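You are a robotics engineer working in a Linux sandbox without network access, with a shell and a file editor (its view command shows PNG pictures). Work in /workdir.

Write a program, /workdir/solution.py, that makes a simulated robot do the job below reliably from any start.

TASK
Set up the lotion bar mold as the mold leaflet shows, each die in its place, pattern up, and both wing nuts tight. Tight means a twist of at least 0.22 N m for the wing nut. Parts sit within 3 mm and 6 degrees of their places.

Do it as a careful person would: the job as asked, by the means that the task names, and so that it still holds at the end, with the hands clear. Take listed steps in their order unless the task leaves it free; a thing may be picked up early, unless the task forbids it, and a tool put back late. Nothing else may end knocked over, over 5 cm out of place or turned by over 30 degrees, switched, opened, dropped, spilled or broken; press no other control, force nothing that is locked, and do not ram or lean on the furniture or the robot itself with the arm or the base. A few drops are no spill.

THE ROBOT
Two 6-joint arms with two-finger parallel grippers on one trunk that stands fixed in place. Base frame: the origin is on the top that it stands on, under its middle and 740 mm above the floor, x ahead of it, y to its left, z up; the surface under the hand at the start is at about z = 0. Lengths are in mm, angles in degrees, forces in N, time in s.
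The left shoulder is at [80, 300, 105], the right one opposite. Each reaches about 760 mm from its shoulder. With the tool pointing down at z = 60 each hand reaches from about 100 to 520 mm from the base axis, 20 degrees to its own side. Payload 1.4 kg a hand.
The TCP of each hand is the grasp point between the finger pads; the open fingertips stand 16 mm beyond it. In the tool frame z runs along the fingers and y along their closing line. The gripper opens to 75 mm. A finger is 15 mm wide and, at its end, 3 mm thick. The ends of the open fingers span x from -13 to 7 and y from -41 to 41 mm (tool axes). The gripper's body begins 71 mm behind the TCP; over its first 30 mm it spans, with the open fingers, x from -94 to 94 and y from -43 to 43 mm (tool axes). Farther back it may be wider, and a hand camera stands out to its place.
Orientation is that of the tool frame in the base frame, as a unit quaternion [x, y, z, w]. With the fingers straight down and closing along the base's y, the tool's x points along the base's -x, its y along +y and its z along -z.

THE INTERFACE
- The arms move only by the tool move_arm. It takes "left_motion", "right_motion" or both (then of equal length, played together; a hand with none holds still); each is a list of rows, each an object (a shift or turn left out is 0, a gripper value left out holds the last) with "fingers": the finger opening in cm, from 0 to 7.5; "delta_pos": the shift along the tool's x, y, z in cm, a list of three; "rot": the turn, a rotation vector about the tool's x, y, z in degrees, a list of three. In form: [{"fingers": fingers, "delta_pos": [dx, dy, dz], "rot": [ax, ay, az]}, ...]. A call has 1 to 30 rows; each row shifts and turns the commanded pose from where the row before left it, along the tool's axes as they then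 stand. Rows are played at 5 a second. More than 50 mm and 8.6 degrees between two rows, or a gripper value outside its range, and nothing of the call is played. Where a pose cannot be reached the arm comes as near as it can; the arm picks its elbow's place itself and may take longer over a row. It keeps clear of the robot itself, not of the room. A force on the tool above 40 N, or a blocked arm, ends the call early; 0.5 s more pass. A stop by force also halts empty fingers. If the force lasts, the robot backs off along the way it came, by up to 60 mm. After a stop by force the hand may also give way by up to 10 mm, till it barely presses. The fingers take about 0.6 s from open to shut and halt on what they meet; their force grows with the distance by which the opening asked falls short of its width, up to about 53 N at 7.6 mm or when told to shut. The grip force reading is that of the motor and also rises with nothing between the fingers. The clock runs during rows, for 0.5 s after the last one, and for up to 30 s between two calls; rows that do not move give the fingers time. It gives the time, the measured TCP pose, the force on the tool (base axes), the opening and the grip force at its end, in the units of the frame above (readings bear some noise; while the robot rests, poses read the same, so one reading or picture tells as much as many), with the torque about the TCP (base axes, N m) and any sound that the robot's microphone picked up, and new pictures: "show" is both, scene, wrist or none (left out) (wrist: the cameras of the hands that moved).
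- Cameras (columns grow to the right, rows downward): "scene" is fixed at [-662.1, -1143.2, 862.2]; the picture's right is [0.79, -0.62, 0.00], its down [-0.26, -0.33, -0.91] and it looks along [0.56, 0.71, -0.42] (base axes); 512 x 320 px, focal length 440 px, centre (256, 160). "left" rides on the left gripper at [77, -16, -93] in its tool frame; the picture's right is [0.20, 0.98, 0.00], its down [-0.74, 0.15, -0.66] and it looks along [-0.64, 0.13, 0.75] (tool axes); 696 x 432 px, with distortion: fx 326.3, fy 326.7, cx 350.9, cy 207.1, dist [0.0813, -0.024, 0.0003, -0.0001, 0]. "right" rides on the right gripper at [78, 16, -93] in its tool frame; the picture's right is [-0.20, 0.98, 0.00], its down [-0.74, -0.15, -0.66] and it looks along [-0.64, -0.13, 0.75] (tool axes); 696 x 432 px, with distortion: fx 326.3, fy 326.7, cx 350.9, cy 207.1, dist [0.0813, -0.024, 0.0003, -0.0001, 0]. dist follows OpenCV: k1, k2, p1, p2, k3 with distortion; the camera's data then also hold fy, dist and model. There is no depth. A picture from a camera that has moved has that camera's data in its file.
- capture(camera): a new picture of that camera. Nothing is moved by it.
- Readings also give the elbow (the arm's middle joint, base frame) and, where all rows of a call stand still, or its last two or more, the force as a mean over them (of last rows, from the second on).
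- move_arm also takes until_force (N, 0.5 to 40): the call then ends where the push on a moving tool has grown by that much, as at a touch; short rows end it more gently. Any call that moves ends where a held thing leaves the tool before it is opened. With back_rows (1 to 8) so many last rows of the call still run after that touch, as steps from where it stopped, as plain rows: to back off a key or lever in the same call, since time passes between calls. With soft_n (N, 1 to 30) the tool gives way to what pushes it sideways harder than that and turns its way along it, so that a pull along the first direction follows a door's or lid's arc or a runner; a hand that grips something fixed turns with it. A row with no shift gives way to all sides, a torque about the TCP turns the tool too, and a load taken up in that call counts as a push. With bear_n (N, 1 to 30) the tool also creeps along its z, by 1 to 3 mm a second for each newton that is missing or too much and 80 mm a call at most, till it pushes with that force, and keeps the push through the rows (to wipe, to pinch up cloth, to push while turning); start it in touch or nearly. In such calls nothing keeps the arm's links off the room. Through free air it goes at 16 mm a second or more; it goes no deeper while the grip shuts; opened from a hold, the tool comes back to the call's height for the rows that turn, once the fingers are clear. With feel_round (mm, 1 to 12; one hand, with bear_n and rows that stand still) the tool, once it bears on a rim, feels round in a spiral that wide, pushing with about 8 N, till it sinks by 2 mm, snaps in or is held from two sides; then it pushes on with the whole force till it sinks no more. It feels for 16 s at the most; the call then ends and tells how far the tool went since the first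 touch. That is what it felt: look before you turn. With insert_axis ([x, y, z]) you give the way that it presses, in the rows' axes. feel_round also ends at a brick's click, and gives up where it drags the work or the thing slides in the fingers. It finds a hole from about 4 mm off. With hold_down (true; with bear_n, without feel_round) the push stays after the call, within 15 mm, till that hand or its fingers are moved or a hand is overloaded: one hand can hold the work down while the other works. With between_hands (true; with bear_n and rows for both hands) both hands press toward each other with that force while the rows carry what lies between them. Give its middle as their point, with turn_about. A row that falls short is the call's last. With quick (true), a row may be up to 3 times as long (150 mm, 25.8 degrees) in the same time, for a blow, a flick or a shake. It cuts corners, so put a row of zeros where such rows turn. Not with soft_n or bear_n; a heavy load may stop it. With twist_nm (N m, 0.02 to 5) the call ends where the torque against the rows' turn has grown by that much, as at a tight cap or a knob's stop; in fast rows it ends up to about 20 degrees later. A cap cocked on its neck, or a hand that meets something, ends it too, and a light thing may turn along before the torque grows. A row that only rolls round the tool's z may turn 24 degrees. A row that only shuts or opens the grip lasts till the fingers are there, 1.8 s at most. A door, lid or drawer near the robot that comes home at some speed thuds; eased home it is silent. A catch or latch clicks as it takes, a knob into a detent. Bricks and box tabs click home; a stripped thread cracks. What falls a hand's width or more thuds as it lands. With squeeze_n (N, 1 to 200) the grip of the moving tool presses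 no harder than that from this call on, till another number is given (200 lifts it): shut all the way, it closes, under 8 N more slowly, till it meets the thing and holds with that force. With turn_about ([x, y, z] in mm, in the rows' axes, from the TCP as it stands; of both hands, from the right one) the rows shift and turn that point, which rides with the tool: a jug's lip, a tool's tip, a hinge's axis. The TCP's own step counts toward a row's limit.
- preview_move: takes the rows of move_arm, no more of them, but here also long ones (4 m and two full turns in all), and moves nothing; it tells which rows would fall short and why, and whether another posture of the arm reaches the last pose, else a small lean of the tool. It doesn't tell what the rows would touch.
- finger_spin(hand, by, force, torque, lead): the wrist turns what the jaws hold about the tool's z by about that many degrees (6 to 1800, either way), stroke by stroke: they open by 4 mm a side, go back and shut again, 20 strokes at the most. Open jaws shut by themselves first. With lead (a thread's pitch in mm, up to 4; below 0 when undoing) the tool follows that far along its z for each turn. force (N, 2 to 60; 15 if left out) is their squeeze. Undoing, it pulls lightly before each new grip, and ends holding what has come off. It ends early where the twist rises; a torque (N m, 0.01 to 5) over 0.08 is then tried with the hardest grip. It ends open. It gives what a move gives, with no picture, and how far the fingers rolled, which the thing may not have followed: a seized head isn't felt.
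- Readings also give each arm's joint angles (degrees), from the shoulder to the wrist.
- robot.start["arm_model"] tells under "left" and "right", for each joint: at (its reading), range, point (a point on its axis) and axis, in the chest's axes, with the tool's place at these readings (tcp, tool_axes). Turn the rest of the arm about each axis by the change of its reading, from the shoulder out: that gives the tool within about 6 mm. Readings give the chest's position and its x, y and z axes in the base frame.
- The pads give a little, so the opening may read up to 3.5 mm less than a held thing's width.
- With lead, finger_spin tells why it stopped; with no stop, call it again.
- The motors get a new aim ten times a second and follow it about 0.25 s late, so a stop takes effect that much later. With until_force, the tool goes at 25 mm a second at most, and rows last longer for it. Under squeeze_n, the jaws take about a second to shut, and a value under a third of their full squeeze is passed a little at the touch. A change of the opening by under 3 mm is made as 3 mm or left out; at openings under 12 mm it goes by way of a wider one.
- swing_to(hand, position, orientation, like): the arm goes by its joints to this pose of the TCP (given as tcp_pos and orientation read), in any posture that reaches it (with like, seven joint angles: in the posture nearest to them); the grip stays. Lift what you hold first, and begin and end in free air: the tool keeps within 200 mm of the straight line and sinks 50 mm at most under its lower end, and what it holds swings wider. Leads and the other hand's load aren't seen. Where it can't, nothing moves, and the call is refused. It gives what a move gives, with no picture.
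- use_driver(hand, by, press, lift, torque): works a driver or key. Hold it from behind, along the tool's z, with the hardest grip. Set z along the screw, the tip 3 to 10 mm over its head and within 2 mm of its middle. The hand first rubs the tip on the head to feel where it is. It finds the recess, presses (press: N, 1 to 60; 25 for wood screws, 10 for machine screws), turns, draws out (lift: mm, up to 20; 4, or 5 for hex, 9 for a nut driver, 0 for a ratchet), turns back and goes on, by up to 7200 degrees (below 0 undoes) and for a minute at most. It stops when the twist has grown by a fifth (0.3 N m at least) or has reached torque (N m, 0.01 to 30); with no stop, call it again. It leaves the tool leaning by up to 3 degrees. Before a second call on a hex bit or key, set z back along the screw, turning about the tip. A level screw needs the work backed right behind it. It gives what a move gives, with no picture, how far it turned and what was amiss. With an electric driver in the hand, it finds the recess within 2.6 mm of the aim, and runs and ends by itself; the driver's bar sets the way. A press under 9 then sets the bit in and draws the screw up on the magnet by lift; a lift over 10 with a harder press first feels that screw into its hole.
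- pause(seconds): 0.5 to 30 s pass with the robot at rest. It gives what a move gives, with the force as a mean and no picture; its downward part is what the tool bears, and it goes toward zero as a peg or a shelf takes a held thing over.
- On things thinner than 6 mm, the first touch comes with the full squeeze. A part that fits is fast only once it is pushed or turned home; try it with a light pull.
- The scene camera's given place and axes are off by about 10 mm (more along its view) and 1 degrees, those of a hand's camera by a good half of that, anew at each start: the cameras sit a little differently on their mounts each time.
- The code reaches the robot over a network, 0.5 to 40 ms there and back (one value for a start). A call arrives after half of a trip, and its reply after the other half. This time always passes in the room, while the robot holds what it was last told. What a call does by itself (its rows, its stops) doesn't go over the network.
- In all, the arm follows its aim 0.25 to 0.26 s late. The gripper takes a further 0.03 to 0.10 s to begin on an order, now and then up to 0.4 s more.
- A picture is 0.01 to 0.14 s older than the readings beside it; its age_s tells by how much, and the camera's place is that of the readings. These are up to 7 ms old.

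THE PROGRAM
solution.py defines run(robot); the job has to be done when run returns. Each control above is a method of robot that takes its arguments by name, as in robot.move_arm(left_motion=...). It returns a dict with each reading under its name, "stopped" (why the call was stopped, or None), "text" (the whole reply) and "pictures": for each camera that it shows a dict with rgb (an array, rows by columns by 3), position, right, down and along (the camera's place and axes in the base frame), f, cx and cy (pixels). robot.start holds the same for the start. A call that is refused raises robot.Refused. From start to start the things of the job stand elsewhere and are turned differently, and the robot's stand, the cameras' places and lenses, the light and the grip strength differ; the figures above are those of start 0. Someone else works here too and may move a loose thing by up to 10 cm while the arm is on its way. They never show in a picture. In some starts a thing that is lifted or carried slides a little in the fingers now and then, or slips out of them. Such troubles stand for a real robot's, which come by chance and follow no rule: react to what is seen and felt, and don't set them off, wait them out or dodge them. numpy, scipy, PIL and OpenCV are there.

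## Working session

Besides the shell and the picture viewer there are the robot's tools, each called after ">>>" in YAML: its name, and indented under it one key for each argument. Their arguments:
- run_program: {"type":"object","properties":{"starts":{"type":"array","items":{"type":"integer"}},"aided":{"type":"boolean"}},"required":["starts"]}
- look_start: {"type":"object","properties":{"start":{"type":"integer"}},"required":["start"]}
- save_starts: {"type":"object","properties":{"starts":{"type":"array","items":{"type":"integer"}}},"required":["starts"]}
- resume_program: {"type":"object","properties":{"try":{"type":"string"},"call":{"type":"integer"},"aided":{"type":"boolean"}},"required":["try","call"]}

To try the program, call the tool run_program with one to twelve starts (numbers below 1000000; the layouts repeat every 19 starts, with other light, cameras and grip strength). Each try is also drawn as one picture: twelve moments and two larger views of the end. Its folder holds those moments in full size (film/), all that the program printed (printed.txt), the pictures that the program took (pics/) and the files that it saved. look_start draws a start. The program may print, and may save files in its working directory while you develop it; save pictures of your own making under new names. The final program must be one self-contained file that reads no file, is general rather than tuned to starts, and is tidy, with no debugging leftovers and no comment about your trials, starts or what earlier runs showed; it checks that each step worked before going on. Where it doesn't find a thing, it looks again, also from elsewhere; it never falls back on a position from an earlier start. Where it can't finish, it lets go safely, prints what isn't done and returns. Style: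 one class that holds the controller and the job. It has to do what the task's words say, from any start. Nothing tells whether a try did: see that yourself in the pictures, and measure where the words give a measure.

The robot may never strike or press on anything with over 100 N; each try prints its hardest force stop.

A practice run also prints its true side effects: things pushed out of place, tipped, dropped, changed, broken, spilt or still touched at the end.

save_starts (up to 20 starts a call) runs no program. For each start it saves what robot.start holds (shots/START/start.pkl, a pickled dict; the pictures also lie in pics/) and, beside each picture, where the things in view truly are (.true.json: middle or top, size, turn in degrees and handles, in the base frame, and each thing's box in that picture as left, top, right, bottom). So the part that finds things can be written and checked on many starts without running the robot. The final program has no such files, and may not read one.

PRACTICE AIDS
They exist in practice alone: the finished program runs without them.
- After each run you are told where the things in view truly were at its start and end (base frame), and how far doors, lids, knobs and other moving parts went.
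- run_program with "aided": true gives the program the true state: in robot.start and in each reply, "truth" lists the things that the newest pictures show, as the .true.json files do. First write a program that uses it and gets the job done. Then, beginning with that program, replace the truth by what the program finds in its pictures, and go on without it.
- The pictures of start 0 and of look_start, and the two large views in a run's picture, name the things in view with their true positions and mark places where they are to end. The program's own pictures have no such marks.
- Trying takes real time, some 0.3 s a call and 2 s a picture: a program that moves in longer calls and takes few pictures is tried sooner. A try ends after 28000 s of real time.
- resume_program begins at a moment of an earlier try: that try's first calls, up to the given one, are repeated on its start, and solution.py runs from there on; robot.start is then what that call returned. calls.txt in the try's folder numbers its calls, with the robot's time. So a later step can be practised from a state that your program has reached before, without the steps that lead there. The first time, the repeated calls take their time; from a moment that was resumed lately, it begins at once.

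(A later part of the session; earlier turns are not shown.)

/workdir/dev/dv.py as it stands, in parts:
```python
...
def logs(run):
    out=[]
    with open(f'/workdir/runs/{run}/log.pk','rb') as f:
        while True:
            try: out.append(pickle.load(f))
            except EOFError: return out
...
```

```bash
cd /workdir && cat src/e_job.py
```

```text
    # ------------------------------------------------------------ the plate

    def built(self):
        """The things on the plate, as (model, pose)."""
        return [(STUDS, self.plate)] + [(model, self.plate @ seat) for model, seat in self.placed]

    def in_hand(self, hand, view):
        """What the hand holds, as a list of (model, pose) at the time of the view."""
        if not self.held[hand]:
            return []
        model, grip = self.held[hand]
        return [(model, view.camera @ inv(self.mount[hand]) @ grip)]

    def follow_plate(self, view):
        """Fits the plate near where it was. Tells whether it is there."""
        view = without(view, self.built() + self.in_hand(LEFT, view))
        fitted = fit(view, PLATE, level(self.plate, PLATE_TOP), [5, 5, 0.7, 0.3, 0.3, 3], [8, 4, 3, 2, 2])
        say('   plate', round(fitted.quality, 2), round(fitted.seen, 2), log_pose(inv(self.plate) @ fitted.pose))
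        if fitted.quality > 0.75 and fitted.seen > 0.04:
            self.plate = fitted.pose
            return True
        return False

    def find_plate(self):
        """Looks at the whole plate from above, wherever it has got to."""
        for turn, shift in [(0, -20), (0, -60), (15, -20), (-15, -20), (0, 30), (0, -110)]:
            azimuth, radius = bearing(LEFT, self.plate)
            self.travel(LEFT, self.leaned(LEFT, polar_pose(LEFT, azimuth + turn, max(radius + shift, 160), 150, 4)))
            view = self.look(LEFT)
            if self.follow_plate(view):
                return
            view = without(view, self.in_hand(LEFT, view))
            centre = self.plate[:2, 3]
            for score, guess in detect(view, PLATE, PLATE_TOP, centre - 130, centre + 130, most=2):
                fitted = settle_fit(view, PLATE, guess, LYING)
                say('   plate sought', score, fitted.quality, fitted.seen, fitted.pose[:3, 3], yaw_of(fitted.pose))
                if fitted.quality > 0.8 and fitted.seen > 0.4:
                    self.plate = fitted.pose
                    return
        raise RuntimeError('the plate is not to be found')

    @staticmethod
    def awkwardness(plate):
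        """How far the plate is from lying across the left arm, with both studs in easy reach."""
        azimuth, radius = bearing(LEFT, plate)
        return (max(0, abs(wrap(yaw_of(plate) - azimuth - 90, 180)) - 6) + max(0, radius - 315, 250 - radius) / 2.5
                + 2 * max(0, -38 - azimuth))

    def plan_drag(self):
        """The best straight drag by one stud, as tool poses. The plate trails like a cart on a pole."""
        height = max([0] + [seat[2, 3] + model.height for model, seat in self.placed]) + 20
        plans = []
        for side, heading in product((0, 180), range(-110, 111, 10)):
            stud = level(self.plate, PLATE_TOP) @ pose(yaw=side) @ pose(STUD_X)
            step, path = (stud @ pose(yaw=heading))[:2, 0] * 10, [stud]
            for count in range(1, 21):
                swerve = np.degrees((path[-1][:2, 1] @ step) / POLE)
                path.append(pose(*step) @ path[-1] @ pose(yaw=swerve))
                plate = path[-1] @ pose(-STUD_X)
                if self.room_at(apply(plate, PLATE_OUTLINE.points[::4])).min() < min(3 * count, 12):
                    break
                plans.append((self.awkwardness(plate) + 0.1 * count, path[:]))
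        for _, path in sorted(plans, key=lambda plan: plan[0]):
            for roll in sorted(range(0, 360, 30), key=lambda roll: abs(self.joints_for(LEFT, path[len(path) // 2] @ pose(yaw=roll) @ DOWN)[5])):
                poses = [T @ pose(0, 0, height, roll) @ DOWN for T in path]
                if all(self.reaches(LEFT, T, 6) for T in (poses[0], poses[-1], poses[len(path) // 2])):
                    return poses
                break
        raise RuntimeError('there is no room to move the plate')

    def set_plate(self):
        """Drags the plate by its studs till the left arm can do every step on it."""
        for _ in range(7):
            if self.awkwardness(self.plate) < 9:
                return
            poses, before = self.plan_drag(), self.plate
            self.travel(LEFT, self.leaned(LEFT, pose(z=PLATE_TOP + STUD_HEIGHT + 25 - poses[0][2, 3]) @ poses[0]), 50)
            if self.follow_plate(self.look(LEFT)) and self.straight(LEFT, poses[0], step=15):
                self.set_fingers(LEFT, 0)
                if self.gap(LEFT) > 3:
                    self.straight(LEFT, *poses[1:], step=8)
                    state(self, LEFT, poses[-1], 'dragged')
                    for _ in range(2):
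                        lag = poses[-1][:2, 3] - self.tool(LEFT)[:2, 3]
                        self.straight(LEFT, pose(*lag) @ self.aimed(LEFT), step=8)
                        state(self, LEFT, poses[-1], 'dragged')
                    self.plate = level(poses[-1] @ inv(poses[0]) @ before, PLATE_TOP)
                    self.relax(LEFT)
                self.set_fingers(LEFT, 50)
            say('planned', self.plate[:3, 3], yaw_of(self.plate), self.awkwardness(self.plate))
            self.find_plate()
            say('found', self.plate[:3, 3], yaw_of(self.plate), self.awkwardness(self.plate))
        raise RuntimeError('the plate cannot be brought within reach')

    # ------------------------------------------------------------ fetching parts

    @staticmethod
    def rest_height(view, model, T):
        """The height of what a loose part stands on: the table, or else its tray."""
        turn = np.arange(36) * np.pi / 18
        ring = apply(level(T, 0), np.c_[np.cos(turn), np.sin(turn), 0 * turn] * (abs(model.corners).max(0) + 10))
        pixels = project(view, apply(inv(view.camera), ring))
        if sample(membership(view, 'table') * view.clear, pixels).sum() > 0.45 * sample(view.clear, pixels).sum():
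            return 0.0
        return RAIL_TOP if model is FRAME else TRAY_TOP

    def spot(self, hand, view, model, region=WORKSPACE):
        """The poses of the loose parts of this kind that stand upright in the view."""
        view = without(view, self.built() + [(PLATE, self.plate)])
        poses = []
        for rough in self.candidates(view, model, RAIL_TOP if model is FRAME else TRAY_TOP / 2, region):
            guess = level(rough.pose, self.rest_height(view, model, rough.pose))
            fitted = fit(view, model, guess, [8, 8, 1, 0.5, 0.5, 5], [4, 3, 2], start=rough.pose)
            say('   spot', model.name, round(fitted.quality, 2), round(fitted.seen, 2), rough.pose[:3, 3], fitted.pose[:3, 3], round(yaw_of(fitted.pose), 1))
            if fitted.quality > 0.68:
                poses.append(level(fitted.pose, guess[2, 3]))
        return poses

    def search(self, model):
        """Looks for a loose part from lookout after lookout, the last good one first."""
        hands = (LEFT, RIGHT) if model in (WALL, FRAME) else (RIGHT, LEFT)
        for turn, hand in product((0, 15, -15), hands):
            self.park(OTHER[hand])
            for lookout in self.lookouts[hand]:
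                self.travel(hand, self.leaned(hand, polar_pose(hand, lookout[0] + turn, *lookout[1:])), OPEN)
                poses = self.spot(hand, self.look(hand), model)
                if poses:
                    self.lookouts[hand].sort(key=lambda other: other != lookout)
                    return min(poses, key=lambda T: bearing(hand, T)[1])
        raise RuntimeError(f'no {model.name} is to be found')

    def plan_grip(self, hand, model, T, seat=None):
        """The tool's pose in the part's frame for taking it at T, and for the seat if one is given."""
        height, turn, shift = GRIPS[model.kind][:3]
        pitches = (0,) if model is WALL else (0, 6, -6, 12, -12, 18, -18, 24, -24)
        for pitch in pitches:
            options = []
            for flip in (0, 180):
                grip = pose(0, 0, height, turn + flip) @ DOWN @ pose(shift) @ tilt(y=pitch)
                margin = min(joint_margin(self.joints_for(hand, pose(z=z) @ T @ grip)) for z in (0, 25))
                if seat is not None:
                    margin = min(margin, max(joint_margin(self.joints_for(hand, way @ grip)) for way in self.ways(model, seat)))
                options.append((margin, grip))
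            margin, grip = max(options, key=lambda option: option[0])
            if margin > 4:
                return grip
        return None

    def ways(self, model, seat, lift=0):
        """The poses that a part may have at its seat, `lift` above it."""
        return [self.plate @ seat @ pose(z=lift, yaw=turn) for turn in range(0, 360, model.period)]

    def refit_held(self, hand, view, spread=(3, 0.4, 1.5, 0.5, 3, 0.7)):
        """Fits the held part in the tool frame. Tells whether it is there."""
        model, grip = self.held[hand]
        tool = view.camera @ inv(self.mount[hand])
        axes = np.abs(grip[:3, :3]).round().T
        spread = np.r_[axes @ spread[:3], axes @ spread[3:]]
        fitted = fit(view, model, tool @ grip, spread, [12, 8, 4, 3, 2, 2])
        say('   held', round(fitted.quality, 2), round(fitted.seen, 2), log_pose(inv(tool) @ fitted.pose @ inv(grip)), self.gap(hand))
        if fitted.quality > 0.6:
            self.held[hand] = model, inv(tool) @ fitted.pose
        return fitted.quality > 0.6

    def pick(self, hand, model, T, seat=None):
        """Takes the part that was seen at T. Tells whether the hand now holds it."""
        width, opening = GRIPS[model.kind][3:]
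        self.park(OTHER[hand])
        for _ in range(4):
            grip = self.plan_grip(hand, model, T, seat)
            if grip is None:
                return False
            above = self.leaned(hand, pose(z=model.height + 35 - grip[2, 3]) @ T @ grip)
            self.travel(hand, above, OPEN)
            poses = self.spot(hand, self.look(hand), model, (T[:2, 3] - 120, T[:2, 3] + 120))
            if not poses:
                return False
            seen = min(poses, key=lambda other: apart(other, T))
            if model.period == 180 and seen[:2, 0] @ T[:2, 0] < 0:
                seen = seen @ pose(yaw=180)
            moved, T = apart(seen, T) > 8 or abs(wrap(yaw_of(seen) - yaw_of(T))) > 6, seen
            if not moved:
                break
        else:
            return False
        self.straight(hand, pose(z=model.height + 21 - grip[2, 3]) @ T @ grip, step=10, fingers=opening)
        self.straight(hand, T @ grip, step=10)
        self.settle(hand, T @ grip, 0.7)
        state(self, hand, T @ grip, 'at part')
        self.set_fingers(hand, 0)
        state(self, hand, T @ grip, 'gripped')
        if abs(self.gap(hand) - width) < 3:
            self.held[hand] = model, inv(grip)
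            self.straight(hand, pose(z=22) @ T @ grip, step=8)
            if self.refit_held(hand, self.look(hand)):
                return True
            self.straight(hand, T @ grip, step=8)
        self.release(hand, opening)
        return False

    def release(self, hand, opening):
        """Opens the fingers and draws them off what they held."""
        self.held[hand] = None
        self.set_fingers(hand, opening)
        self.straight(hand, self.aimed(hand) @ pose(z=-22), step=10)

    def free_spot(self, hand):
        """Where and how a hand can set its part down on bare table, within reach of the left hand."""
        model, grip = self.held[hand][0], inv(self.held[hand][1])
        studs = apply(self.plate, [[-STUD_X, 0, 0], [STUD_X, 0, 0]])[:, :2]
        spine = [[x, 0, 0] for x in np.linspace(-1, 1, 7) * max(model.radius - 35, 0)]
        options = []
        for x, y, turn in product(range(110, 440, 20), range(-100, 121 if hand == RIGHT else 500, 20), (0, 20, -20, 40, -40, 70, -70)):
            T = pose(x, y, 0, bearing(hand, pose(x, y))[0] + turn - yaw_of(level(grip @ DOWN)))
            points = apply(T, spine)
            from_plate = norm(np.maximum(abs(apply(inv(self.plate), points)[:, :2]) - [130, 50], 0), axis=1)
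            room = min(self.room_at(points).min(), from_plate.min(), norm(studs - [x, y], axis=1).min() - 45, 65)
            reach = max(bearing(side, T)[1] for side in (LEFT, hand))
            options.append((max(reach - 360, 0) / 4 + reach / 100 + abs(turn) / 20 - room, room, T))
        for _, room, T in sorted(options, key=lambda option: option[0])[:200]:
            if room > 30 and self.reaches(hand, T @ grip) and self.plan_grip(LEFT, model, T) is not None:
                return T
        raise RuntimeError(f'there is no room to set the {model.name} down')

    def set_down(self, hand):
        """Sets a hand's part down on bare table, and tells where."""
        model = self.held[hand][0]
        for _ in range(4):
            T = self.free_spot(hand)
            self.travel(hand, self.leaned(hand, pose(z=55) @ T @ inv(self.held[hand][1])))
            view = self.look(hand)
            self.refit_held(hand, view)
            view = without(view, self.in_hand(hand, view) + self.built())
            footprint = np.array(list(product(*np.linspace(-1, 1, 9) * (abs(model.corners[:, :2]).max(0)[:, None] + 8), [0])))
            pixels = project(view, apply(inv(view.camera) @ T, footprint))
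            say('   footprint', (sample(view.clear, pixels) > 0.99).sum(), sample((1 - membership(view, 'table')) * view.clear, pixels).sum())
            if sample((1 - membership(view, 'table')) * view.clear, pixels).sum() < 8:
                break
            cv2.circle(self.room, ((T[:2, 3] - TABLE[0]) / GRAIN).astype(int).tolist(), 12, 0, -1)
        target = T @ inv(self.held[hand][1])
        self.straight(hand, pose(z=4) @ target, step=10)
        self.settle(hand, pose(z=4) @ target, 0.7)
        self.straight(hand, pose(z=-5) @ self.aimed(hand), step=2.5)
        state(self, hand, target, 'set down')
        self.release(hand, GRIPS[model.kind].opening)
        return T

    def fetch(self, model, seat):
        """Gets a part into the left hand."""
        for _ in range(6):
            T = self.search(model)
            if self.plan_grip(LEFT, model, T, seat) is None or bearing(LEFT, T)[1] > 400 and model is not FRAME:
                if not self.pick(RIGHT, model, T):
                    continue
                T = self.set_down(RIGHT)
            if self.pick(LEFT, model, T, seat):
                return
        raise RuntimeError(f'the {model.name} cannot be picked up')

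    # ------------------------------------------------------------ fitting parts

    def measure(self, seat):
        """Where the held part is from its seat, in the plate's axes, and whether the camera showed the plate."""
        view = self.look(LEFT)
        self.refit_held(LEFT, view)
        sure = self.follow_plate(view)
        held = self.in_hand(LEFT, view)[0][1]
        return log_pose(inv(self.plate @ pose(*seat[:3, 3])) @ held @ pose(yaw=-yaw_of(seat))), sure

    def corrected(self, aim, seat, change):
        """An aim that moves the held part by `change` more, in the plate's axes and about its own origin."""
        origin = pose(*(aim @ self.held[LEFT][1])[:3, 3], yaw_of(self.plate))
        return origin @ exp_pose(change) @ inv(origin) @ aim

    def line_up(self, seat, lift, aside):
        """Brings the held part over its seat. Gives the seat, turned as the part is."""
        for attempt in range(3):
            if attempt:
                self.find_plate()
            model, grip = self.held[LEFT]
            way = max(self.ways(model, seat), key=lambda T: joint_margin(self.joints_for(LEFT, T @ inv(grip))))
            if not self.reaches(LEFT, way @ inv(grip), 0):
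                break
            seat = inv(self.plate) @ way
            self.travel(LEFT, self.leaned(LEFT, self.plate @ pose(0, aside, lift + 18) @ seat @ inv(grip)))
            for _ in range(2):
                miss, sure = self.measure(seat)
                say('  miss', miss, sure)
                if not sure:
                    break
                self.straight(LEFT, self.corrected(self.aimed(LEFT), seat, [0, aside, lift, 0, 0, 0] - miss), step=6)
            else:
                return seat
        raise RuntimeError(f'the {model.name} cannot be brought over its place')

    def insert(self, seat, rim, aside):
        """Taps the held part on the rim round its seat till it goes in, and pushes it home."""
        model = self.held[LEFT][0]
        seat = self.line_up(seat, rim + 3, aside)
        aim = self.corrected(self.aimed(LEFT), seat, [0, 0, rim - 4.5, 0, 0, 0] - self.measure(seat)[0])
        for dx, dy in TAPS:
            self.straight(LEFT, pose(z=7) @ aim, aim, step=3)
            miss = self.measure(seat)[0]
            say('  tap', (dx, dy), miss, self.reply['left_contact_force'][2])
            if apply(exp_pose(miss), apply(pose(yaw=yaw_of(seat)), model.corners * [1, 1, 0]))[:, 2].max() < rim - 2:
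                break
            self.straight(LEFT, pose(z=7) @ aim)
            aim = self.corrected(aim, seat, (np.array([dx, dy, 0, 0, 0, 0]) - miss) * [0.8, 0.8, 0, 0.6, 0.6, 0.8])
        else:
            raise RuntimeError(f'the {model.name} does not go into its place')
        for push in (2, 4, 6):
            self.straight(LEFT, pose(z=-miss[2] - push) @ self.tool(LEFT), step=5)
            miss = self.measure(seat)[0]
            say('  home', miss, self.reply['left_contact_force'])
            if miss[2] < (4 if model is NUT else 1.2):
                break
        else:
            raise RuntimeError(f'the {model.name} sticks on its way in')
        self.straight(LEFT, pose(z=-0.5) @ self.tool(LEFT))
        self.release(LEFT, GRIPS[model.kind].width + 8)
        return seat

    def is_seated(self, model, seat):
        """Looks whether the part that was just let go of sits in its place."""
        self.set_fingers(LEFT, OPEN)
        view = self.look(LEFT)
        self.follow_plate(without(view, [(model, self.plate @ seat)]))
        fitted = fit(view, top_face(model), self.plate @ seat, [1, 1, 3, 1, 1, 1], [12, 8, 4, 3, 2, 2])
        miss = log_pose(inv(self.plate @ seat) @ fitted.pose)
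        say('  seated', round(fitted.quality, 2), round(fitted.seen, 2), miss)
        return True

    def steps(self, colours):
        """The parts in the leaflet's order: model, seat, height of the rim round it, and room to keep aside."""
        return ([(DIES[colour], pose(x), BOSS_HEIGHT, 0) for colour, x in zip(colours, BOSS_X)]
                + [(WALL, pose(0, side * GROOVE_Y, -GROOVE_DEPTH, 90 + 90 * side), GROOVE_DEPTH, 2.5 * side) for side in (-1, 1)]
                + [(DIVIDER, pose(x, yaw=90), DIVIDER.height, 0) for x in SLOT_X]
                + [(FRAME, pose(z=DIVIDER.height), STUD_HEIGHT - DIVIDER.height, 0)]
                + [(NUT, pose(x, 0, THREAD_TOP, 90), STUD_HEIGHT - THREAD_TOP, 0) for x in (-STUD_X, STUD_X)])
```

```bash
cd /workdir && cat src/f_nut.py src/g_run.py src/z_end.py build.sh dev/hook.py dev/x1.py dev/lg.sh
```

```text
    # ------------------------------------------------------------ the wing nuts

    def roll(self, angle, step, lead=0.0, **options):
        """Turns the left tool about its own z by `step` degrees a row, advancing by `lead` for each turn."""
        start = self.aimed(LEFT)
        path = [start @ pose(z=lead * part / 360, yaw=part) for part in np.linspace(0, angle, int(abs(angle) / step) + 2)[1:]]
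        return self.play(LEFT, [motor_pose(LEFT, T, self.errors[LEFT]) for T in path], **options)

    def stroke(self, T, sense=1):
        """How far the left wrist can screw in (or out, for a sense of -1) from this pose, up to half a turn."""
        return next((angle - 10 for angle in range(-10, 181, 10) if not self.reaches(LEFT, T @ pose(yaw=sense * angle), 4)), 180)

    def twist(self):
        return self.reply['left_ft_torque'][2]

    def take_nut(self, index, sense=1):
        """Shuts the fingers on a nut on its stud, with the wrist wound back. Gives its height over the frame."""
        for attempt in range(4):
            if attempt > 1:
                self.find_plate()
            guess = max(self.ways(NUT, self.placed[index][1]), key=lambda T: self.stroke(T @ HUB_GRIP, sense))
            here, target = self.aimed(LEFT), level(guess) @ HUB_GRIP
            far = apart(here, target) > 8 or here[2, 3] > target[2, 3] + 15
            if far:
                self.travel(LEFT, self.leaned(LEFT, pose(z=25) @ target), CLEAR_OF_WINGS)
            else:
                back = self.joints_for(LEFT, here)[5] - self.joints_for(LEFT, target)[5]
                self.roll(back + wrap(yaw_of(here) - yaw_of(target) - back), 20, quick=True)
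            view = self.look(LEFT)
            before = self.plate
            self.follow_plate(view)
            guess = level(self.plate @ inv(before) @ guess)
            fitted = max((fit(view, NUT, guess @ pose(yaw=turn), [3, 3, 2, 0.7, 0.7, 15], [16, 12, 8, 4, 3, 2, 2])
                          for turn in (0, 25, -25)), key=lambda result: result.quality)
            say('  nut', round(fitted.quality, 2), (inv(self.plate) @ fitted.pose)[:3, 3], log_pose(inv(guess) @ fitted.pose)[[2, 5]], [t for t in truths(self, 'nut') if t[0][2] > 40])
            if fitted.quality < 0.55:
                continue
            seat = inv(self.plate) @ fitted.pose
            self.placed[index] = NUT, pose(*self.placed[index][1][:2, 3], seat[2, 3], yaw_of(seat))
            target = level(fitted.pose) @ HUB_GRIP
            if far:
                self.straight(LEFT, target, step=8)
            self.settle(LEFT, target, 0.8)
            self.set_fingers(LEFT, 0)
            if abs(self.gap(LEFT) - GRIPS['nut'].width) < 3:
                return seat[2, 3] - FRAME_TOP
            self.set_fingers(LEFT, CLEAR_OF_WINGS)
        raise RuntimeError('a wing nut cannot be gripped on its stud')

    def turn_nut(self, index, angle, step, lead=THREAD_PITCH, **options):
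        """Screws the gripped nut in, or out for an angle below 0. Tells whether it went all the way."""
        before = yaw_of(self.tool(LEFT))
        done = self.roll(angle, step, lead, **options)
        self.placed[index] = NUT, self.placed[index][1] @ pose(yaw=yaw_of(self.tool(LEFT)) - before)
        say('  turned', round(angle, 1), round(wrap(before - yaw_of(self.tool(LEFT))), 1), self.twist(), self.gap(LEFT), [(t[0][2], t[1]) for t in truths(self, 'nut')], [t[3] for t in truths(self, 'frame')], [t[1] for t in truths(self, 'plate')])
        return done

    def run_down(self, index):
        """Spins a nut down till it is a little above the frame, which one nut alone would tip up."""
        for _ in range(24):
            height = self.take_nut(index)
            if height > 3.2:
                angle = min(self.stroke(self.aimed(LEFT)), (height - 2.6) * 360 / THREAD_PITCH)
                press = 4 if height > 7 else 0  # helps it into the thread
                self.turn_nut(index, angle, 20, THREAD_PITCH + press, quick=True, twist_nm=0.35)
            self.set_fingers(LEFT, CLEAR_OF_WINGS)
            if height <= 3.2:
                return
        raise RuntimeError('a wing nut does not run down its thread')

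    def screw_in(self, index):
        """Turns a nut in slowly till it resists, and keeps hold of it."""
        for _ in range(10):
            self.take_nut(index)
            if not self.turn_nut(index, self.stroke(self.aimed(LEFT)), 3, twist_nm=0.35):
                return
            self.set_fingers(LEFT, CLEAR_OF_WINGS)
        raise RuntimeError('a wing nut does not come to rest')

    def back_off(self, index, angle):
        """Undoes a nut by this angle. At each grip the fingers first slide round the hub till they meet the wings."""
        while angle > 0:
            self.set_fingers(LEFT, CLEAR_OF_WINGS)
            self.take_nut(index, -1)
            turn = min(angle + WING_PLAY, self.stroke(self.aimed(LEFT), -1))
            self.turn_nut(index, -turn, 6)
            angle -= max(turn - WING_PLAY, 10)
        self.set_fingers(LEFT, CLEAR_OF_WINGS)

    def tighten(self, index):
        """Screws a nut in, then winds up the wrist step by step till it bears a firm twist at rest."""
        for _ in range(4):
            self.screw_in(index)
            twists = [0]
            for _ in range(min(25, self.stroke(self.aimed(LEFT)) // 2)):
                self.turn_nut(index, 1.5, 2)
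                twists.append(self.twist())
                if twists[-1] > FULL_TWIST or sum(twist > FIRM_TWIST for twist in twists) > 9:
                    break
            self.set_fingers(LEFT, CLEAR_OF_WINGS)
            if twists[-1] > FIRM_TWIST:
                return
        raise RuntimeError('a wing nut does not get tight')

    def clamp(self):
        """Tightens the nuts by turns. The frame rocks on the walls, so it is levelled first."""
        first, second = (index for index, (model, _) in enumerate(self.placed) if model is NUT)
        self.screw_in(second)
        self.back_off(second, 110)
        for index in first, second, first:
            say('TIGHTEN', index)
            self.tighten(index)

    # ------------------------------------------------------------ the whole job

    def put_in(self, model, seat, rim, aside):
        """Fetches a part and seats it, starting over if it is lost or will not go in."""
        for attempts_left in (3, 2, 1, 0):
            try:
                self.set_plate()
                self.fetch(model, seat)
                turned = self.insert(seat, rim, aside)
                if not self.is_seated(model, turned):
                    raise RuntimeError(f'the {model.name} does not sit in its place')
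                self.placed.append((model, turned))
                return
            except RuntimeError as error:
                say('TROUBLE', self.robot.n, error)
                if not attempts_left:
                    raise
                self.let_go()
                self.find_plate()

    def let_go(self):
        """Empties both hands, setting down what they hold."""
        for hand in RIGHT, LEFT:
            with suppress(RuntimeError):
                if self.held[hand]:
                    self.set_down(hand)
        self.park(RIGHT)

    def withdraw(self):
        """Takes both hands clear of the work."""
        for hand in RIGHT, LEFT:
            with suppress(RuntimeError, self.robot.Refused):
                self.let_go()
                self.park(hand)

    def run(self):
        try:
            self.get_bearings()
            colours = self.read_leaflet()
            say('ORDER', colours)
            self.surveys = {hand: [] for hand in OTHER}
            for step in self.steps(colours):
                checkpoint(self, f'at{len(self.placed)}', False); say('=====', step[0].name)
                self.put_in(*step)
                if step[0] is NUT:
                    self.run_down(len(self.placed) - 1)
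            checkpoint(self, 'clamp', False)
            self.clamp()
            print('The mold is set up and both wing nuts are tight.')
        except (RuntimeError, self.robot.Refused) as error:
            missing = [model.name for model, *_ in self.steps(DIES)[len(self.placed):]]
            print(f'Not done: {error}. Not in place: {", ".join(missing) or "nothing"}. The wing nuts are not tight.')
        self.withdraw()


def run(robot):
    MoldJob(robot).run()
#!/bin/sh
cd /workdir; if [ -n "$1" ]; then cat src/[a-y]_*.py dev/hook.py "$@" > solution.py; else cat src/[a-z]_*.py > solution.py; fi; python3 -c "import solution"

# ======== dev hooks
import pickle as _pk, time as _time
class Tap:
    """logs every call and reply"""
    def __init__(s, robot):
        s._r = robot; s.start = robot.start; s.Refused = robot.Refused; s.n = 0; s.tag = ''; s.extra = None; s.truth = []
        s.f = open('log.pk', 'wb'); s.put('start', {}, robot.start)
    def put(s, name, kw, rep):
        d = {k: v for k, v in rep.items() if k not in ('pictures', 'arm_model')}
        d['pictures'] = {c: {**p, 'rgb': cv2.imencode('.png', p['rgb'])[1]} for c, p in rep.get('pictures', {}).items() if c != 'scene'}
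        d.update(call=name, kw=kw, n=s.n, tag=s.tag); _pk.dump(d, s.f); s.f.flush()
    def __getattr__(s, name):
        def f(**kw):
            rep = getattr(s._r, name)(**kw); s.n += 1; s.truth = rep.get('truth', getattr(s, 'truth', []) if 'truth' in vars(s) else []); s.put(name, kw, rep); return rep
        return f

import glob as _glob, os as _os, traceback as _tb
np.set_printoptions(suppress=True, linewidth=200, precision=2)
_LOG = open('dev.txt', 'a') if _os.path.basename(_os.getcwd()) not in ('dev', 'workdir', 'src') else None
def say(*a):
    print(*a, file=_LOG, flush=True)
def _models():
    return {m.name: m for m in [PLATE, WALL, FRAME, DIVIDER, NUT, STUDS, *DIES.values()]}
class _P(_pk.Pickler):
    def persistent_id(s, o):
        return o.name if isinstance(o, SimpleNamespace) and hasattr(o, 'solids') else None
class _U(_pk.Unpickler):
    def persistent_load(s, n): return _models()[n]
def checkpoint(job, name, keep_views=True):
    d = {k: v for k, v in vars(job).items() if k not in ('robot', 'reply')}
    for h in d['surveys']:
        for v in d['surveys'][h]: v.members = {}
    if not keep_views: d['surveys'] = {h: [] for h in d['surveys']}
    _P(open(f'ck_{job.robot.n}_{name}.pkl', 'wb')).dump((job.robot.n, d)); say('CHECKPOINT', job.robot.n, name, 't', job.reply['time'])
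def restore(robot, path):
    job = MoldJob.__new__(MoldJob); job.robot = robot; robot.n, d = _U(open(_glob.glob('/workdir/runs/' + path)[0], 'rb')).load(); vars(job).update(d)
    job.reply = robot.pause(seconds=0.5)
    for h in job.aim:
        d = log_pose(inv(job.aim[h]) @ read_tool(job.reply, h))
        if norm(d[3:]) > 3 or norm(d[:3]) > 8: job.aim[h] = read_tool(job.reply, h); say('aim reset', h, d)
    return job
def truths(job, name):
    return [(t['centre'], t['yaw'], t['tilt'], t['foot_top_z']) for t in job.robot.truth if name in t['name']]
def state(job, h, T=None, note=''):
    r = job.reply; t = job.tool(h)
    say(note, 'n', job.robot.n, 'pos', t[:3, 3], 'lag', (log_pose(inv(T) @ t) if T is not None else log_pose(inv(job.aimed(h)) @ t)), 'F', np.array(r[h + '_contact_force']), 'M', np.array(r[h + '_ft_torque']), 'gap', r[h + '_finger_gap'], r[h + '_grip_force'], r['stopped'] or '')
def guarded(f):
    def run(robot):
        try: f(Tap(robot))
        except Exception: say(_tb.format_exc()); print('FAILED')
    return run
def draw(view, things, name, sc=2, crop=None):
    im = cv2.resize((255 * np.clip(view.light, 0, 1) ** .42).astype(np.uint8), None, fx=sc, fy=sc, interpolation=cv2.INTER_CUBIC)
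    for m, T in things:
        S = inv(view.camera) @ T
        for a in project(view, apply(S, outline(m, inv(S)[:3, 3], True)[0])):
            x, y = np.round((a + .5) * sc - .5).astype(int)
            if x >= 0 and y >= 0: im[y:y + 2, x:x + 2] = (255, 0, 255)
    cv2.imwrite(name + '.png', im[::-1, ::-1, ::-1])
_look = MoldJob.look
def _snap_look(job, hand):
    view = _look(job, hand); view.n = job.robot.n
    if _LOG:
        d = {k: v for k, v in vars(job).items() if k in ('held', 'plate', 'placed', 'errors', 'mount', 'cast', 'nominal', 'aim')}
        d['reply'] = {k: v for k, v in job.reply.items() if k not in ('pictures', 'arm_model')}
        with open('snap.pk', 'ab') as f: _P(f).dump((job.robot.n, hand, d))
    return view
MoldJob.look = _snap_look
@guarded
def run(robot):
    MoldJob(robot).run()
#!/bin/sh
# condensed log
grep -v "^   held\|^   plate\|^at part\|^gripped\|spot\|^set down\|  miss\|^CHECKPOINT.*got" "$@" | sed 's/np.float64//g; s/\(\.[0-9][0-9]\)[0-9]*/\1/g' | cut -c1-130
```

```bash
cd /workdir && ls runs/031_start19 && cat runs/031_start19/dev.txt | sed 's/np.float64//g; s/\(\.[0-9][0-9]\)[0-9]*/\1/g' | cut -c1-200 | head -70; cat dev/rp.py dev/dv.py
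```

```text
calls.txt
ck_63_at0.pkl
dev.txt
film
film.png
log.pk
pics
printed.txt
snap.pk
solution.py
   trio yellow pink green 18.20 [(0.81), (0.87), (0.75)] [2.68 2.9  2.55] [2.89 2.93 2.78]
ORDER ('yellow', 'pink', 'green')
CHECKPOINT 63 at0 t 106.3
===== yellow die
   plate 1.0 0.61 [ 0.51  0.26 -0.2  -0.09  0.16 -0.02]
dragged n 70 pos [210.59  92.88  37.84] lag [ 7.85 11.03 -0.84 -2.36  1.6   1.67] F [0.  7.4 0.9] M [-0.54  0.19  0.04] gap 7.8 52.7 
dragged n 71 pos [211.33  85.74  39.14] lag [ 5.26  4.34 -2.14 -3.48  2.81  1.32] F [-1.   9.6  3.6] M [-0.55  0.08  0.05] gap 7.8 53.0 
dragged n 72 pos [212.04  84.51  39.98] lag [ 4.25  3.35 -2.98 -4.18  3.93  1.33] F [-2.5  9.9  2.6] M [-0.46  0.02  0.07] gap 7.8 52.9 
planned [293.38 157.61  17.  ] 44.74 7.86
   plate 0.08 0.75 [ 0.79 -3.45  0.14 -0.01 -0.04 -3.13]
   plate sought 0.70 0.99 0.80 [307.15 143.25  17.05] 27.64
found [307.15 143.25  17.05] 27.64 23.97
   plate 1.0 0.83 [ 1.28 -1.27  0.05  0.22  0.19 -0.09]
dragged n 83 pos [222.53  44.31  36.76] lag [10.2   3.28  0.24 -0.47  2.33  0.89] F [-1.7  5.5 -0.1] M [-0.22  0.24  0.02] gap 7.8 52.3 
dragged n 84 pos [227.19  34.54  36.78] lag [ 0.19 -0.84  0.22 -0.26  2.52  0.28] F [-1.8  6.   0.3] M [-0.19  0.24  0.07] gap 7.8 53.0 
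dragged n 85 pos [227.51  34.75  36.89] lag [ 0.09 -0.48  0.11 -0.26  2.52  0.17] F [-0.4  3.3 -0.5] M [-0.12  0.21  0.03] gap 7.8 53.2 
planned [301.65 116.65  17.  ] 47.89 0.0
   plate 0.16 0.83 [ 2.89 -1.38  0.46  0.03 -0.03  0.66]
   plate sought 0.72 0.96 0.83 [309.78 110.57  17.05] 41.75
found [309.78 110.57  17.05] 41.75 5.06
   spot yellow die 0.97 1.0 [ 235.49 -173.93    4.58] [ 235.32 -174.06    4.89] 105.8
   spot yellow die 0.99 1.0 [ 235.98 -173.23    5.51] [ 236.  -173.2    5.5] 105.5
at part n 101 pos [ 236.07 -173.38   23.52] lag [ 0.19 -0.03  0.48  0.25  0.06  0.01] F [2.3 1.1 0.7] M [-0.05  0.06 -0.01] gap 56.0 0.0 
gripped n 102 pos [ 235.96 -173.67   23.54] lag [0.44 0.16 0.46 0.09 0.04 0.01] F [-0.9 -0.3 -0.7] M [-0.03  0.    0.  ] gap 33.8 53.1 
   held 1.0 0.53 [-1.33 -0.27 -0.41 -0.32  0.12  0.38] 33.8
   held 1.0 0.53 [-0.13 -0.16  0.22 -0.1  -0.18 -0.04] 33.8
   footprint 49 0.0
set down n 112 pos [110.04  58.78  20.32] lag [-0.25 -0.65 -1.51 -0.09 -0.09  0.08] F [0.9 3.6 8. ] M [ 0.12  0.09 -0.01] gap 33.8 52.9 
   spot yellow die 1.0 0.96 [73.63 78.36 -0.46] [73.61 78.35 -0.44] 75.8
HALT 122 left None [('left hand out of reach, approached as far as the arm can', "row 2 (row 2: the arm would meet the robot's body; short by 7.0 mm and 0.0 degrees)")]
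HALT 125 left None [('left hand out of reach, approached as far as the arm can', "row 1 (row 1: the arm would meet the robot's body; short by 23.0 mm and 0.0 degrees)")]
HALT 126 left None [('left hand out of reach, approached as far as the arm can', "row 1 (row 1: the arm would meet the robot's body; short by 9.0 mm and 3.0 degrees)")]
TROUBLE 126 the left hand is blocked on its way
   plate 1.0 0.76 [-0.46 -0.76 -0.51  0.2   0.12  0.32]
   spot yellow die 0.8 0.81 [70.92 80.05 -1.98] [70.8  80.44 -1.17] 75.7
HALT 183 left None [('left hand out of reach, approached as far as the arm can', "row 5 (row 5: the arm would meet the robot's body; short by 3.0 mm and 1.0 degrees)")]
HALT 184 left stopped in row 2 (left hand): the arm was blocked (hand on the robot's body); the commanded pose is now the measured one []
HALT 186 left stopped in row 3 (left hand): the force on the tool passed its limit at 49 N (the readings are from after the stop) (hand on the robot's body); the commanded pose is now the measured one
TROUBLE 186 the left hand is blocked on its way
   plate 1.0 0.8 [ 0.63  1.05  0.37  0.05 -0.15 -0.23]
   spot yellow die 0.99 0.86 [69.65 81.82 -1.07] [69.66 81.94 -0.76] 75.5
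   spot yellow die 1.0 1.0 [69.72 78.28 -0.71] [69.71 78.28 -0.7 ] 75.5
HALT 205 left None [('left hand out of reach, approached as far as the arm can', "row 2 (row 2: the arm would meet the robot's body; short by 7.0 mm and 0.0 degrees)")]
HALT 206 left None [('left hand out of reach, approached as far as the arm can', "row 1 (row 1: the arm would meet the robot's body; short by 8.0 mm and 1.0 degrees)")]
HALT 207 left None [('left hand out of reach, approached as far as the arm can', "row 1 (row 1: the arm would meet the robot's body; short by 8.0 mm and 1.0 degrees)")]
HALT 208 left None [('left hand out of reach, approached as far as the arm can', "row 1 (row 1: the arm would meet the robot's body; short by 8.0 mm and 1.0 degrees)")]
HALT 209 left None [('left hand out of reach, approached as far as the arm can', "row 1 (row 1: the arm would meet the robot's body; short by 8.0 mm and 1.0 degrees)")]
HALT 210 left None [('left hand out of reach, approached as far as the arm can', "row 1 (row 1: the arm would meet the robot's body; short by 8.0 mm and 1.0 degrees)")]
at part n 210 pos [65.22 97.16 43.76] lag [ 17.16  -9.06 -24.76   2.31   3.24   2.04] F [1.1 0.8 2.8] M [-0.25  0.17 -0.08] gap 56.0 0.1 
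gripped n 211 pos [ 58.77 105.12  45.85] lag [ 23.25 -17.3  -26.85   5.15   4.29   3.76] F [-3.4  2.9  3.6] M [-0.51 -0.02 -0.45] gap 0.0 39.3 
   spot yellow die 0.99 0.54 [69.9  81.61 -0.88] [69.91 81.76 -0.59] 75.6
HALT 228 left None [('left hand out of reach, approached as far as the arm can', "row 2 (row 2: the arm would meet the robot's body; short by 20.0 mm and 0.0 degrees)")]
HALT 231 left None [('left hand out of reach, approached as far as the arm can', "row 1 (row 1: the arm would meet the robot's body; short by 21.0 mm and 0.0 degrees)")]
HALT 232 left None [('left hand out of reach, approached as far as the arm can', "row 1 (row 1: the arm would meet the robot's body; short by 6.0 mm and 1.0 degrees)")]
TROUBLE 232 the left hand is blocked on its way
   plate 1.0 0.76 [-1.11 -0.8  -0.09 -0.07  0.05 -0.01]
   spot yellow die 0.82 0.81 [71.21 80.27 -2.  ] [71.09 80.66 -1.17] 75.7
HALT 288 left None [('left hand out of reach, approached as far as the arm can', "row 1 (row 1: the arm would meet the robot's body; short by 21.0 mm and 0.0 degrees)")]
HALT 289 left stopped in row 2 (left hand): the arm was blocked (hand on the robot's body); the commanded pose is now the measured one []
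HALT 291 left stopped in row 3 (left hand): the force on the tool passed its limit at 51 N (the readings are from after the stop) (hand on the robot's body); the commanded pose is now the measured one
TROUBLE 291 the left hand is blocked on its way
import glob,os
os.chdir('/workdir/dev')
exec(''.join(open(f).read() for f in sorted(glob.glob('/workdir/src/[a-y]_*.py')))+open('hook.py').read())
from dv import *
def snaps(run):
    out=[]
    with open(f'/workdir/runs/{run}/snap.pk','rb') as f:
        while True:
            try: out.append(_U(f).load())
            except EOFError: return out
_L={}
def replay(run,s):
    n,h,d=s
    if run not in _L: _L.clear(); _L[run]={x['n']:x for x in logs(run) if x['call']=='capture'}
    job=MoldJob.__new__(MoldJob); vars(job).update(d); job.held=dict(job.held); rep=dec(_L[run][n])
    job.robot=SimpleNamespace(capture=lambda camera:rep,n=n,truth=rep.get('truth',[])); return job,h,job.look(h)
def show(v,fits=(),sc=1,models=(),g=.42):
    im=cv2.resize((255*np.clip(v.light,0,1)**g).astype(np.uint8),None,fx=sc,fy=sc,interpolation=cv2.INTER_CUBIC)
    def dot(a,c):
        x,y=np.round((a+.5)*sc-.5).astype(int)
        if x>=0 and y>=0: im[y:y+2,x:x+2]=c
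    for m,T in models:
        S=inv(v.camera)@T
        for a in project(v,apply(S,outline(m,inv(S)[:3,3])[0])): dot(a,(255,0,255))
    for f in fits:
        if hasattr(f,'dbg'):
            for a,s,e in zip(*f.dbg): dot(a,(0,0,255) if s<=0 else (0,255,0) if abs(e)<.5 else (255,255,0) if abs(e)<1 else (255,0,0))
    return im
def crop(im,v,T,sc,w,h,at=(0,0,0)):
    u=(project(v,apply(inv(v.camera)@T,at))*sc).astype(int); return cv2.copyMakeBorder(im,h,h,w,w,0)[u[1]:u[1]+2*h,u[0]:u[0]+2*w]
FITS=[]
_fit=fit
def fit(*a,**k):
    r=_fit(*a,**k); FITS.append(r); return r
import pickle,cv2,numpy as np,glob,sys
np.set_printoptions(suppress=True,linewidth=170,precision=2)
def logs(run):
    out=[]
    with open(f'/workdir/runs/{run}/log.pk','rb') as f:
        while True:
            try: out.append(pickle.load(f))
            except EOFError: return out
def dec(d):
    d=dict(d); d['pictures']={c:{**p,'rgb':cv2.imdecode(p['rgb'],1) if p['rgb'].ndim<3 else p['rgb']} for c,p in d['pictures'].items()}; return d
def save(f,im): cv2.imwrite(f,np.ascontiguousarray(im[:,:,::-1]))
def sheet(ims,cols,f='/workdir/g.png',sc=1,flip=True,labels=None):
    ims=[np.ascontiguousarray(i[::-1,::-1] if flip else i) for i in ims]
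    if sc!=1: ims=[cv2.resize(i,None,fx=sc,fy=sc,interpolation=cv2.INTER_AREA if sc<1 else cv2.INTER_CUBIC) for i in ims]
    for i,l in zip(ims,labels or []): cv2.putText(i,str(l),(4,14),0,.45,(255,255,0),1)
    h=max(i.shape[0] for i in ims); w=max(i.shape[1] for i in ims)
    ims=[cv2.copyMakeBorder(i,0,h-i.shape[0],0,w-i.shape[1],0) for i in ims]
    while len(ims)%cols: ims.append(ims[0]*0)
    save(f,np.vstack([np.hstack(ims[i:i+cols]) for i in range(0,len(ims),cols)]))
def runs(pre): return sorted((p.split('/')[-1] for p in glob.glob(f'/workdir/runs/{pre}_*')),key=lambda s:int(s.split('start')[1]))
```

```bash
cd /workdir && cat dev/lay.py; ls shots | head -40; ls shots/19 shots/19/pics 2>/dev/null
```

```text
from mk import *
import json
def layout(s):
    T={}
    for f in glob.glob(f'/workdir/shots/{s}/pics/*.true.json'):
        d=json.load(open(f))
        for t in (d if isinstance(d,list) else d['things']):
            l=T.setdefault(t['name'],[])
            if all(norm(np.subtract(t['centre'],o['centre']))>20 for o in l): l.append(t)
    return T
def poly(t): return apply(pose(*t['centre'],t['yaw']),np.array([[-1,-1,0],[1,-1,0],[1,1,0],[-1,1,0]])*np.array(t['size'])/2)[:,:2].astype(np.float32)
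if __name__=='__main__':
  ims=[]
  for s in range(19):
    T=layout(s); p=T['mold plate'][0]; P=pose(*p['centre'],p['yaw']); az,r=bearing(LEFT,P)
    print(s,p['centre'][:2],'az %.0f r %.0f off %.0f'%(az,r,wrap(p['yaw']-az-90,180)),{n[:9]:round(-cv2.pointPolygonTest(poly(l[0]),tuple(p['centre'][:2]),True)) for n,l in T.items() if 'tray' in n or 'mold leaf' in n or 'stick' in n})
    im=np.full((290,190,3),255,np.uint8); f=lambda q:np.int32(np.c_[q[:,0]/4+5,(720-q[:,1])/4])
    for n,l in T.items():
        for t in l: cv2.polylines(im,[f(poly(t))],True,(255,0,0) if 'plate' in n else (0,0,0))
    for b in ARM_BASE.values(): cv2.circle(im,tuple(f(b[None])[0].tolist()),12,(0,0,255)); cv2.circle(im,tuple(f(b[None])[0].tolist()),110,(160,160,255))
    cv2.putText(im,str(s),(3,12),0,.4,(0,128,0)); ims.append(im)
  sheet(ims,7,flip=False)
0
1
10
11
12
13
14
15
16
17
18
2
3
4
5
6
7
8
9
```

```bash
cd /workdir/dev && rm -f ../g.png && python3 lay.py
```

```text
0 [310.0, 244.0] az -13 r 256 off 82 {'mold die ': 239, 'mold wall': 148, 'mold leaf': 222, 'stick lea': 237}
1 [293.0, 201.0] az -23 r 253 off -12 {'mold die ': 174, 'mold leaf': 248, 'mold wall': 184, 'stick lea': 248}
2 [371.0, 74.0] az -36 r 384 off -65 {'mold die ': 157, 'mold wall': 209, 'mold leaf': 171}
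3 [334.0, 129.0] az -32 r 323 off -36 {'mold die ': 220, 'mold wall': 166, 'mold leaf': 206}
4 [338.0, 135.0] az -31 r 323 off -34 {'mold die ': 178, 'mold wall': 164, 'mold leaf': 202}
5 [314.0, 98.0] az -38 r 325 off -5 {'mold wall': 168, 'mold die ': 158, 'mold leaf': 192}
6 [291.0, 124.0] az -37 r 290 off -34 {'mold leaf': 184, 'mold die ': 232, 'mold wall': 179}
7 [291.0, 100.0] az -41 r 306 off 34 {'mold die ': 176, 'mold wall': 215, 'mold leaf': 250}
8 [266.0, 131.0] az -39 r 266 off -15 {'mold die ': 169, 'mold wall': 191, 'mold leaf': 274}
9 [359.0, 164.0] az -24 r 328 off -39 {'mold die ': 145, 'mold wall': 169, 'mold leaf': 164}
10 [377.0, 133.0] az -28 r 358 off -28 {'mold die ': 179, 'mold leaf': 168, 'mold wall': 225}
11 [337.0, 156.0] az -27 r 312 off -41 {'mold die ': 214, 'mold wall': 126, 'mold leaf': 162, 'stick lea': 214}
12 [371.0, 174.0] az -22 r 336 off -52 {'mold die ': 134, 'mold leaf': 177, 'mold wall': 200, 'stick lea': 170}
13 [342.0, 95.0] az -36 r 349 off 87 {'mold die ': 167, 'mold wall': 207, 'mold leaf': 192}
14 [319.0, 139.0] az -32 r 305 off -23 {'mold die ': 135, 'mold wall': 153, 'mold leaf': 217, 'stick lea': 222}
15 [321.0, 138.0] az -32 r 307 off -36 {'mold die ': 227, 'mold leaf': 176, 'mold wall': 169, 'stick lea': 225}
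16 [295.0, 107.0] az -39 r 304 off -61 {'mold die ': 195, 'mold wall': 168, 'mold leaf': 235}
17 [358.0, 201.0] az -18 r 314 off 44 {'mold die ': 168, 'mold leaf': 174, 'mold wall': 183}
18 [321.0, 110.0] az -36 r 323 off -31 {'mold wall': 152, 'mold die ': 132, 'mold leaf': 217}
```

View /workdir/g.png

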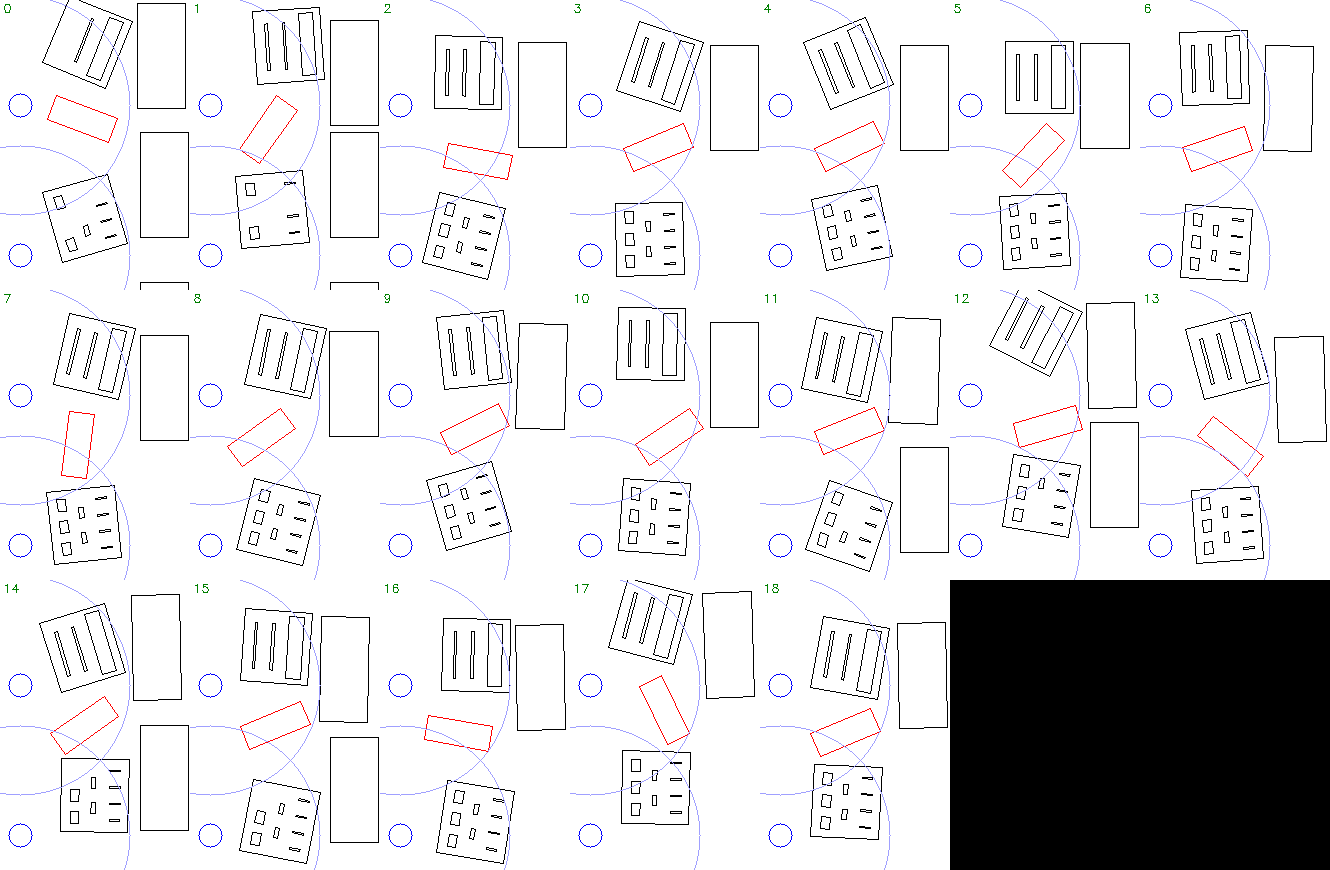

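View /workdir/runs/031_start19/film.png

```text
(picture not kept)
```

```bash
cd /workdir/dev && cat > q.py <<'E'
from dv import *
L=logs('031_start19')
last=None
for d in L:
    for t in d.get('truth',[]):
        if 'honey' in t['name']:
            c=(tuple(t['centre']),t['yaw'])
            if c!=last: print(d['n'],d['call'],d.get('time'),c); last=c
for d in L:
    if d['n'] in (112,113,114,121,122,125,126,183,184,186,205,206,210,211,228,231,232,288,289,291):
        print(d['n'],d['call'],d.get('time'),d.get('left_tcp_pos'),d.get('left_orientation'),d.get('right_tcp_pos'))
print(L[0].keys())
E
python3 q.py
```

```text
0 start 0.0 ((242.0, -175.0, 12.0), -74.0)
102 move_arm 162.4 ((243.0, -174.0, 12.0), -74.0)
103 move_arm 163.5 ((243.0, -174.0, 34.0), -74.0)
105 move_arm 164.8 ((242.0, -175.0, 106.0), -74.0)
106 move_arm 170.4 ((117.0, 57.0, 105.0), -97.0)
107 move_arm 171.3 ((117.0, 56.0, 60.0), -97.0)
109 move_arm 173.1 ((118.0, 55.0, 10.0), -97.0)
110 move_arm 173.8 ((118.0, 55.0, 9.0), -97.0)
111 move_arm 174.6 ((119.0, 55.0, 9.0), -97.0)
112 move_arm 175.5 ((119.0, 56.0, 7.0), -97.0)
118 move_arm 191.3 ((56.0, 83.0, 7.0), -104.0)
112 move_arm 175.5 [274.4, 341.5, 149.2] [-0.056, 0.998, 0.007, 0.001] [108.2, 65.8, 22.5]
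113 move_arm 176.6 [274.4, 341.5, 149.2] [-0.056, 0.998, 0.007, 0.001] [111.6, 65.3, 22.1]
114 move_arm 177.8 [274.4, 341.5, 149.2] [-0.056, 0.998, 0.007, 0.001] [109.8, 65.9, 39.8]
121 move_arm 193.9 [88.1, 88.3, 122.3] [0.793, 0.608, 0.026, 0.004] [296.6, -298.7, 148.2]
122 move_arm 194.8 [84.8, 106.2, 88.2] [0.806, 0.589, 0.043, -0.032] [296.6, -298.6, 148.2]
125 move_arm 197.2 [81.0, 100.1, 120.6] [0.815, 0.579, 0.026, -0.033] [296.6, -298.6, 148.3]
126 move_arm 198.0 [80.9, 100.1, 120.6] [0.815, 0.579, 0.026, -0.033] [296.6, -298.6, 148.3]
183 move_arm 292.0 [77.3, 78.3, 125.0] [0.783, 0.621, -0.02, 0.013] [296.7, -298.3, 147.5]
184 move_arm 293.4 [85.7, 74.2, 124.9] [0.787, 0.616, 0.007, 0.037] [296.7, -298.2, 147.5]
186 move_arm 295.3 [88.8, 68.3, 109.4] [0.775, 0.629, 0.003, 0.059] [296.7, -298.3, 147.5]
205 move_arm 328.6 [70.3, 110.9, 49.6] [0.818, 0.572, 0.022, -0.054] [297.2, -297.9, 147.1]
206 move_arm 329.4 [70.3, 110.9, 49.6] [0.818, 0.572, 0.022, -0.054] [297.2, -297.9, 147.1]
210 move_arm 332.3 [70.3, 110.9, 49.5] [0.818, 0.572, 0.022, -0.054] [297.2, -297.9, 147.1]
211 move_arm 333.6 [63.9, 118.7, 51.8] [0.825, 0.559, 0.013, -0.079] [297.2, -297.9, 147.1]
228 move_arm 364.7 [77.3, 103.6, 98.7] [0.811, 0.583, 0.026, -0.03] [297.1, -297.5, 147.2]
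231 move_arm 366.9 [78.4, 100.8, 120.8] [0.811, 0.584, 0.023, -0.026] [297.2, -297.5, 147.2]
232 move_arm 367.6 [78.4, 100.8, 120.8] [0.811, 0.584, 0.023, -0.026] [297.2, -297.5, 147.2]
288 move_arm 463.9 [80.8, 79.0, 122.8] [0.785, 0.619, -0.007, 0.019] [297.3, -296.8, 147.0]
289 move_arm 465.4 [86.4, 75.8, 123.3] [0.786, 0.617, 0.008, 0.035] [297.3, -296.8, 147.0]
291 move_arm 467.3 [90.1, 70.0, 104.3] [0.776, 0.629, 0.008, 0.053] [297.3, -296.8, 147.0]
dict_keys(['stopped', 'text', 'time', 'left_tcp_pos', 'left_orientation', 'left_contact_force', 'left_ft_torque', 'left_finger_gap', 'left_grip_force', 'left_joint angles', 'left_elbow', 'right_tcp_pos', 'right_orientation', 'right_contact_force', 'right_ft_torque', 'right_finger_gap', 'right_grip_force', 'right_joint angles', 'right_elbow', 'chest position', 'chest axes', 'truth', 'pictures', 'call', 'kw', 'n', 'tag'])
```

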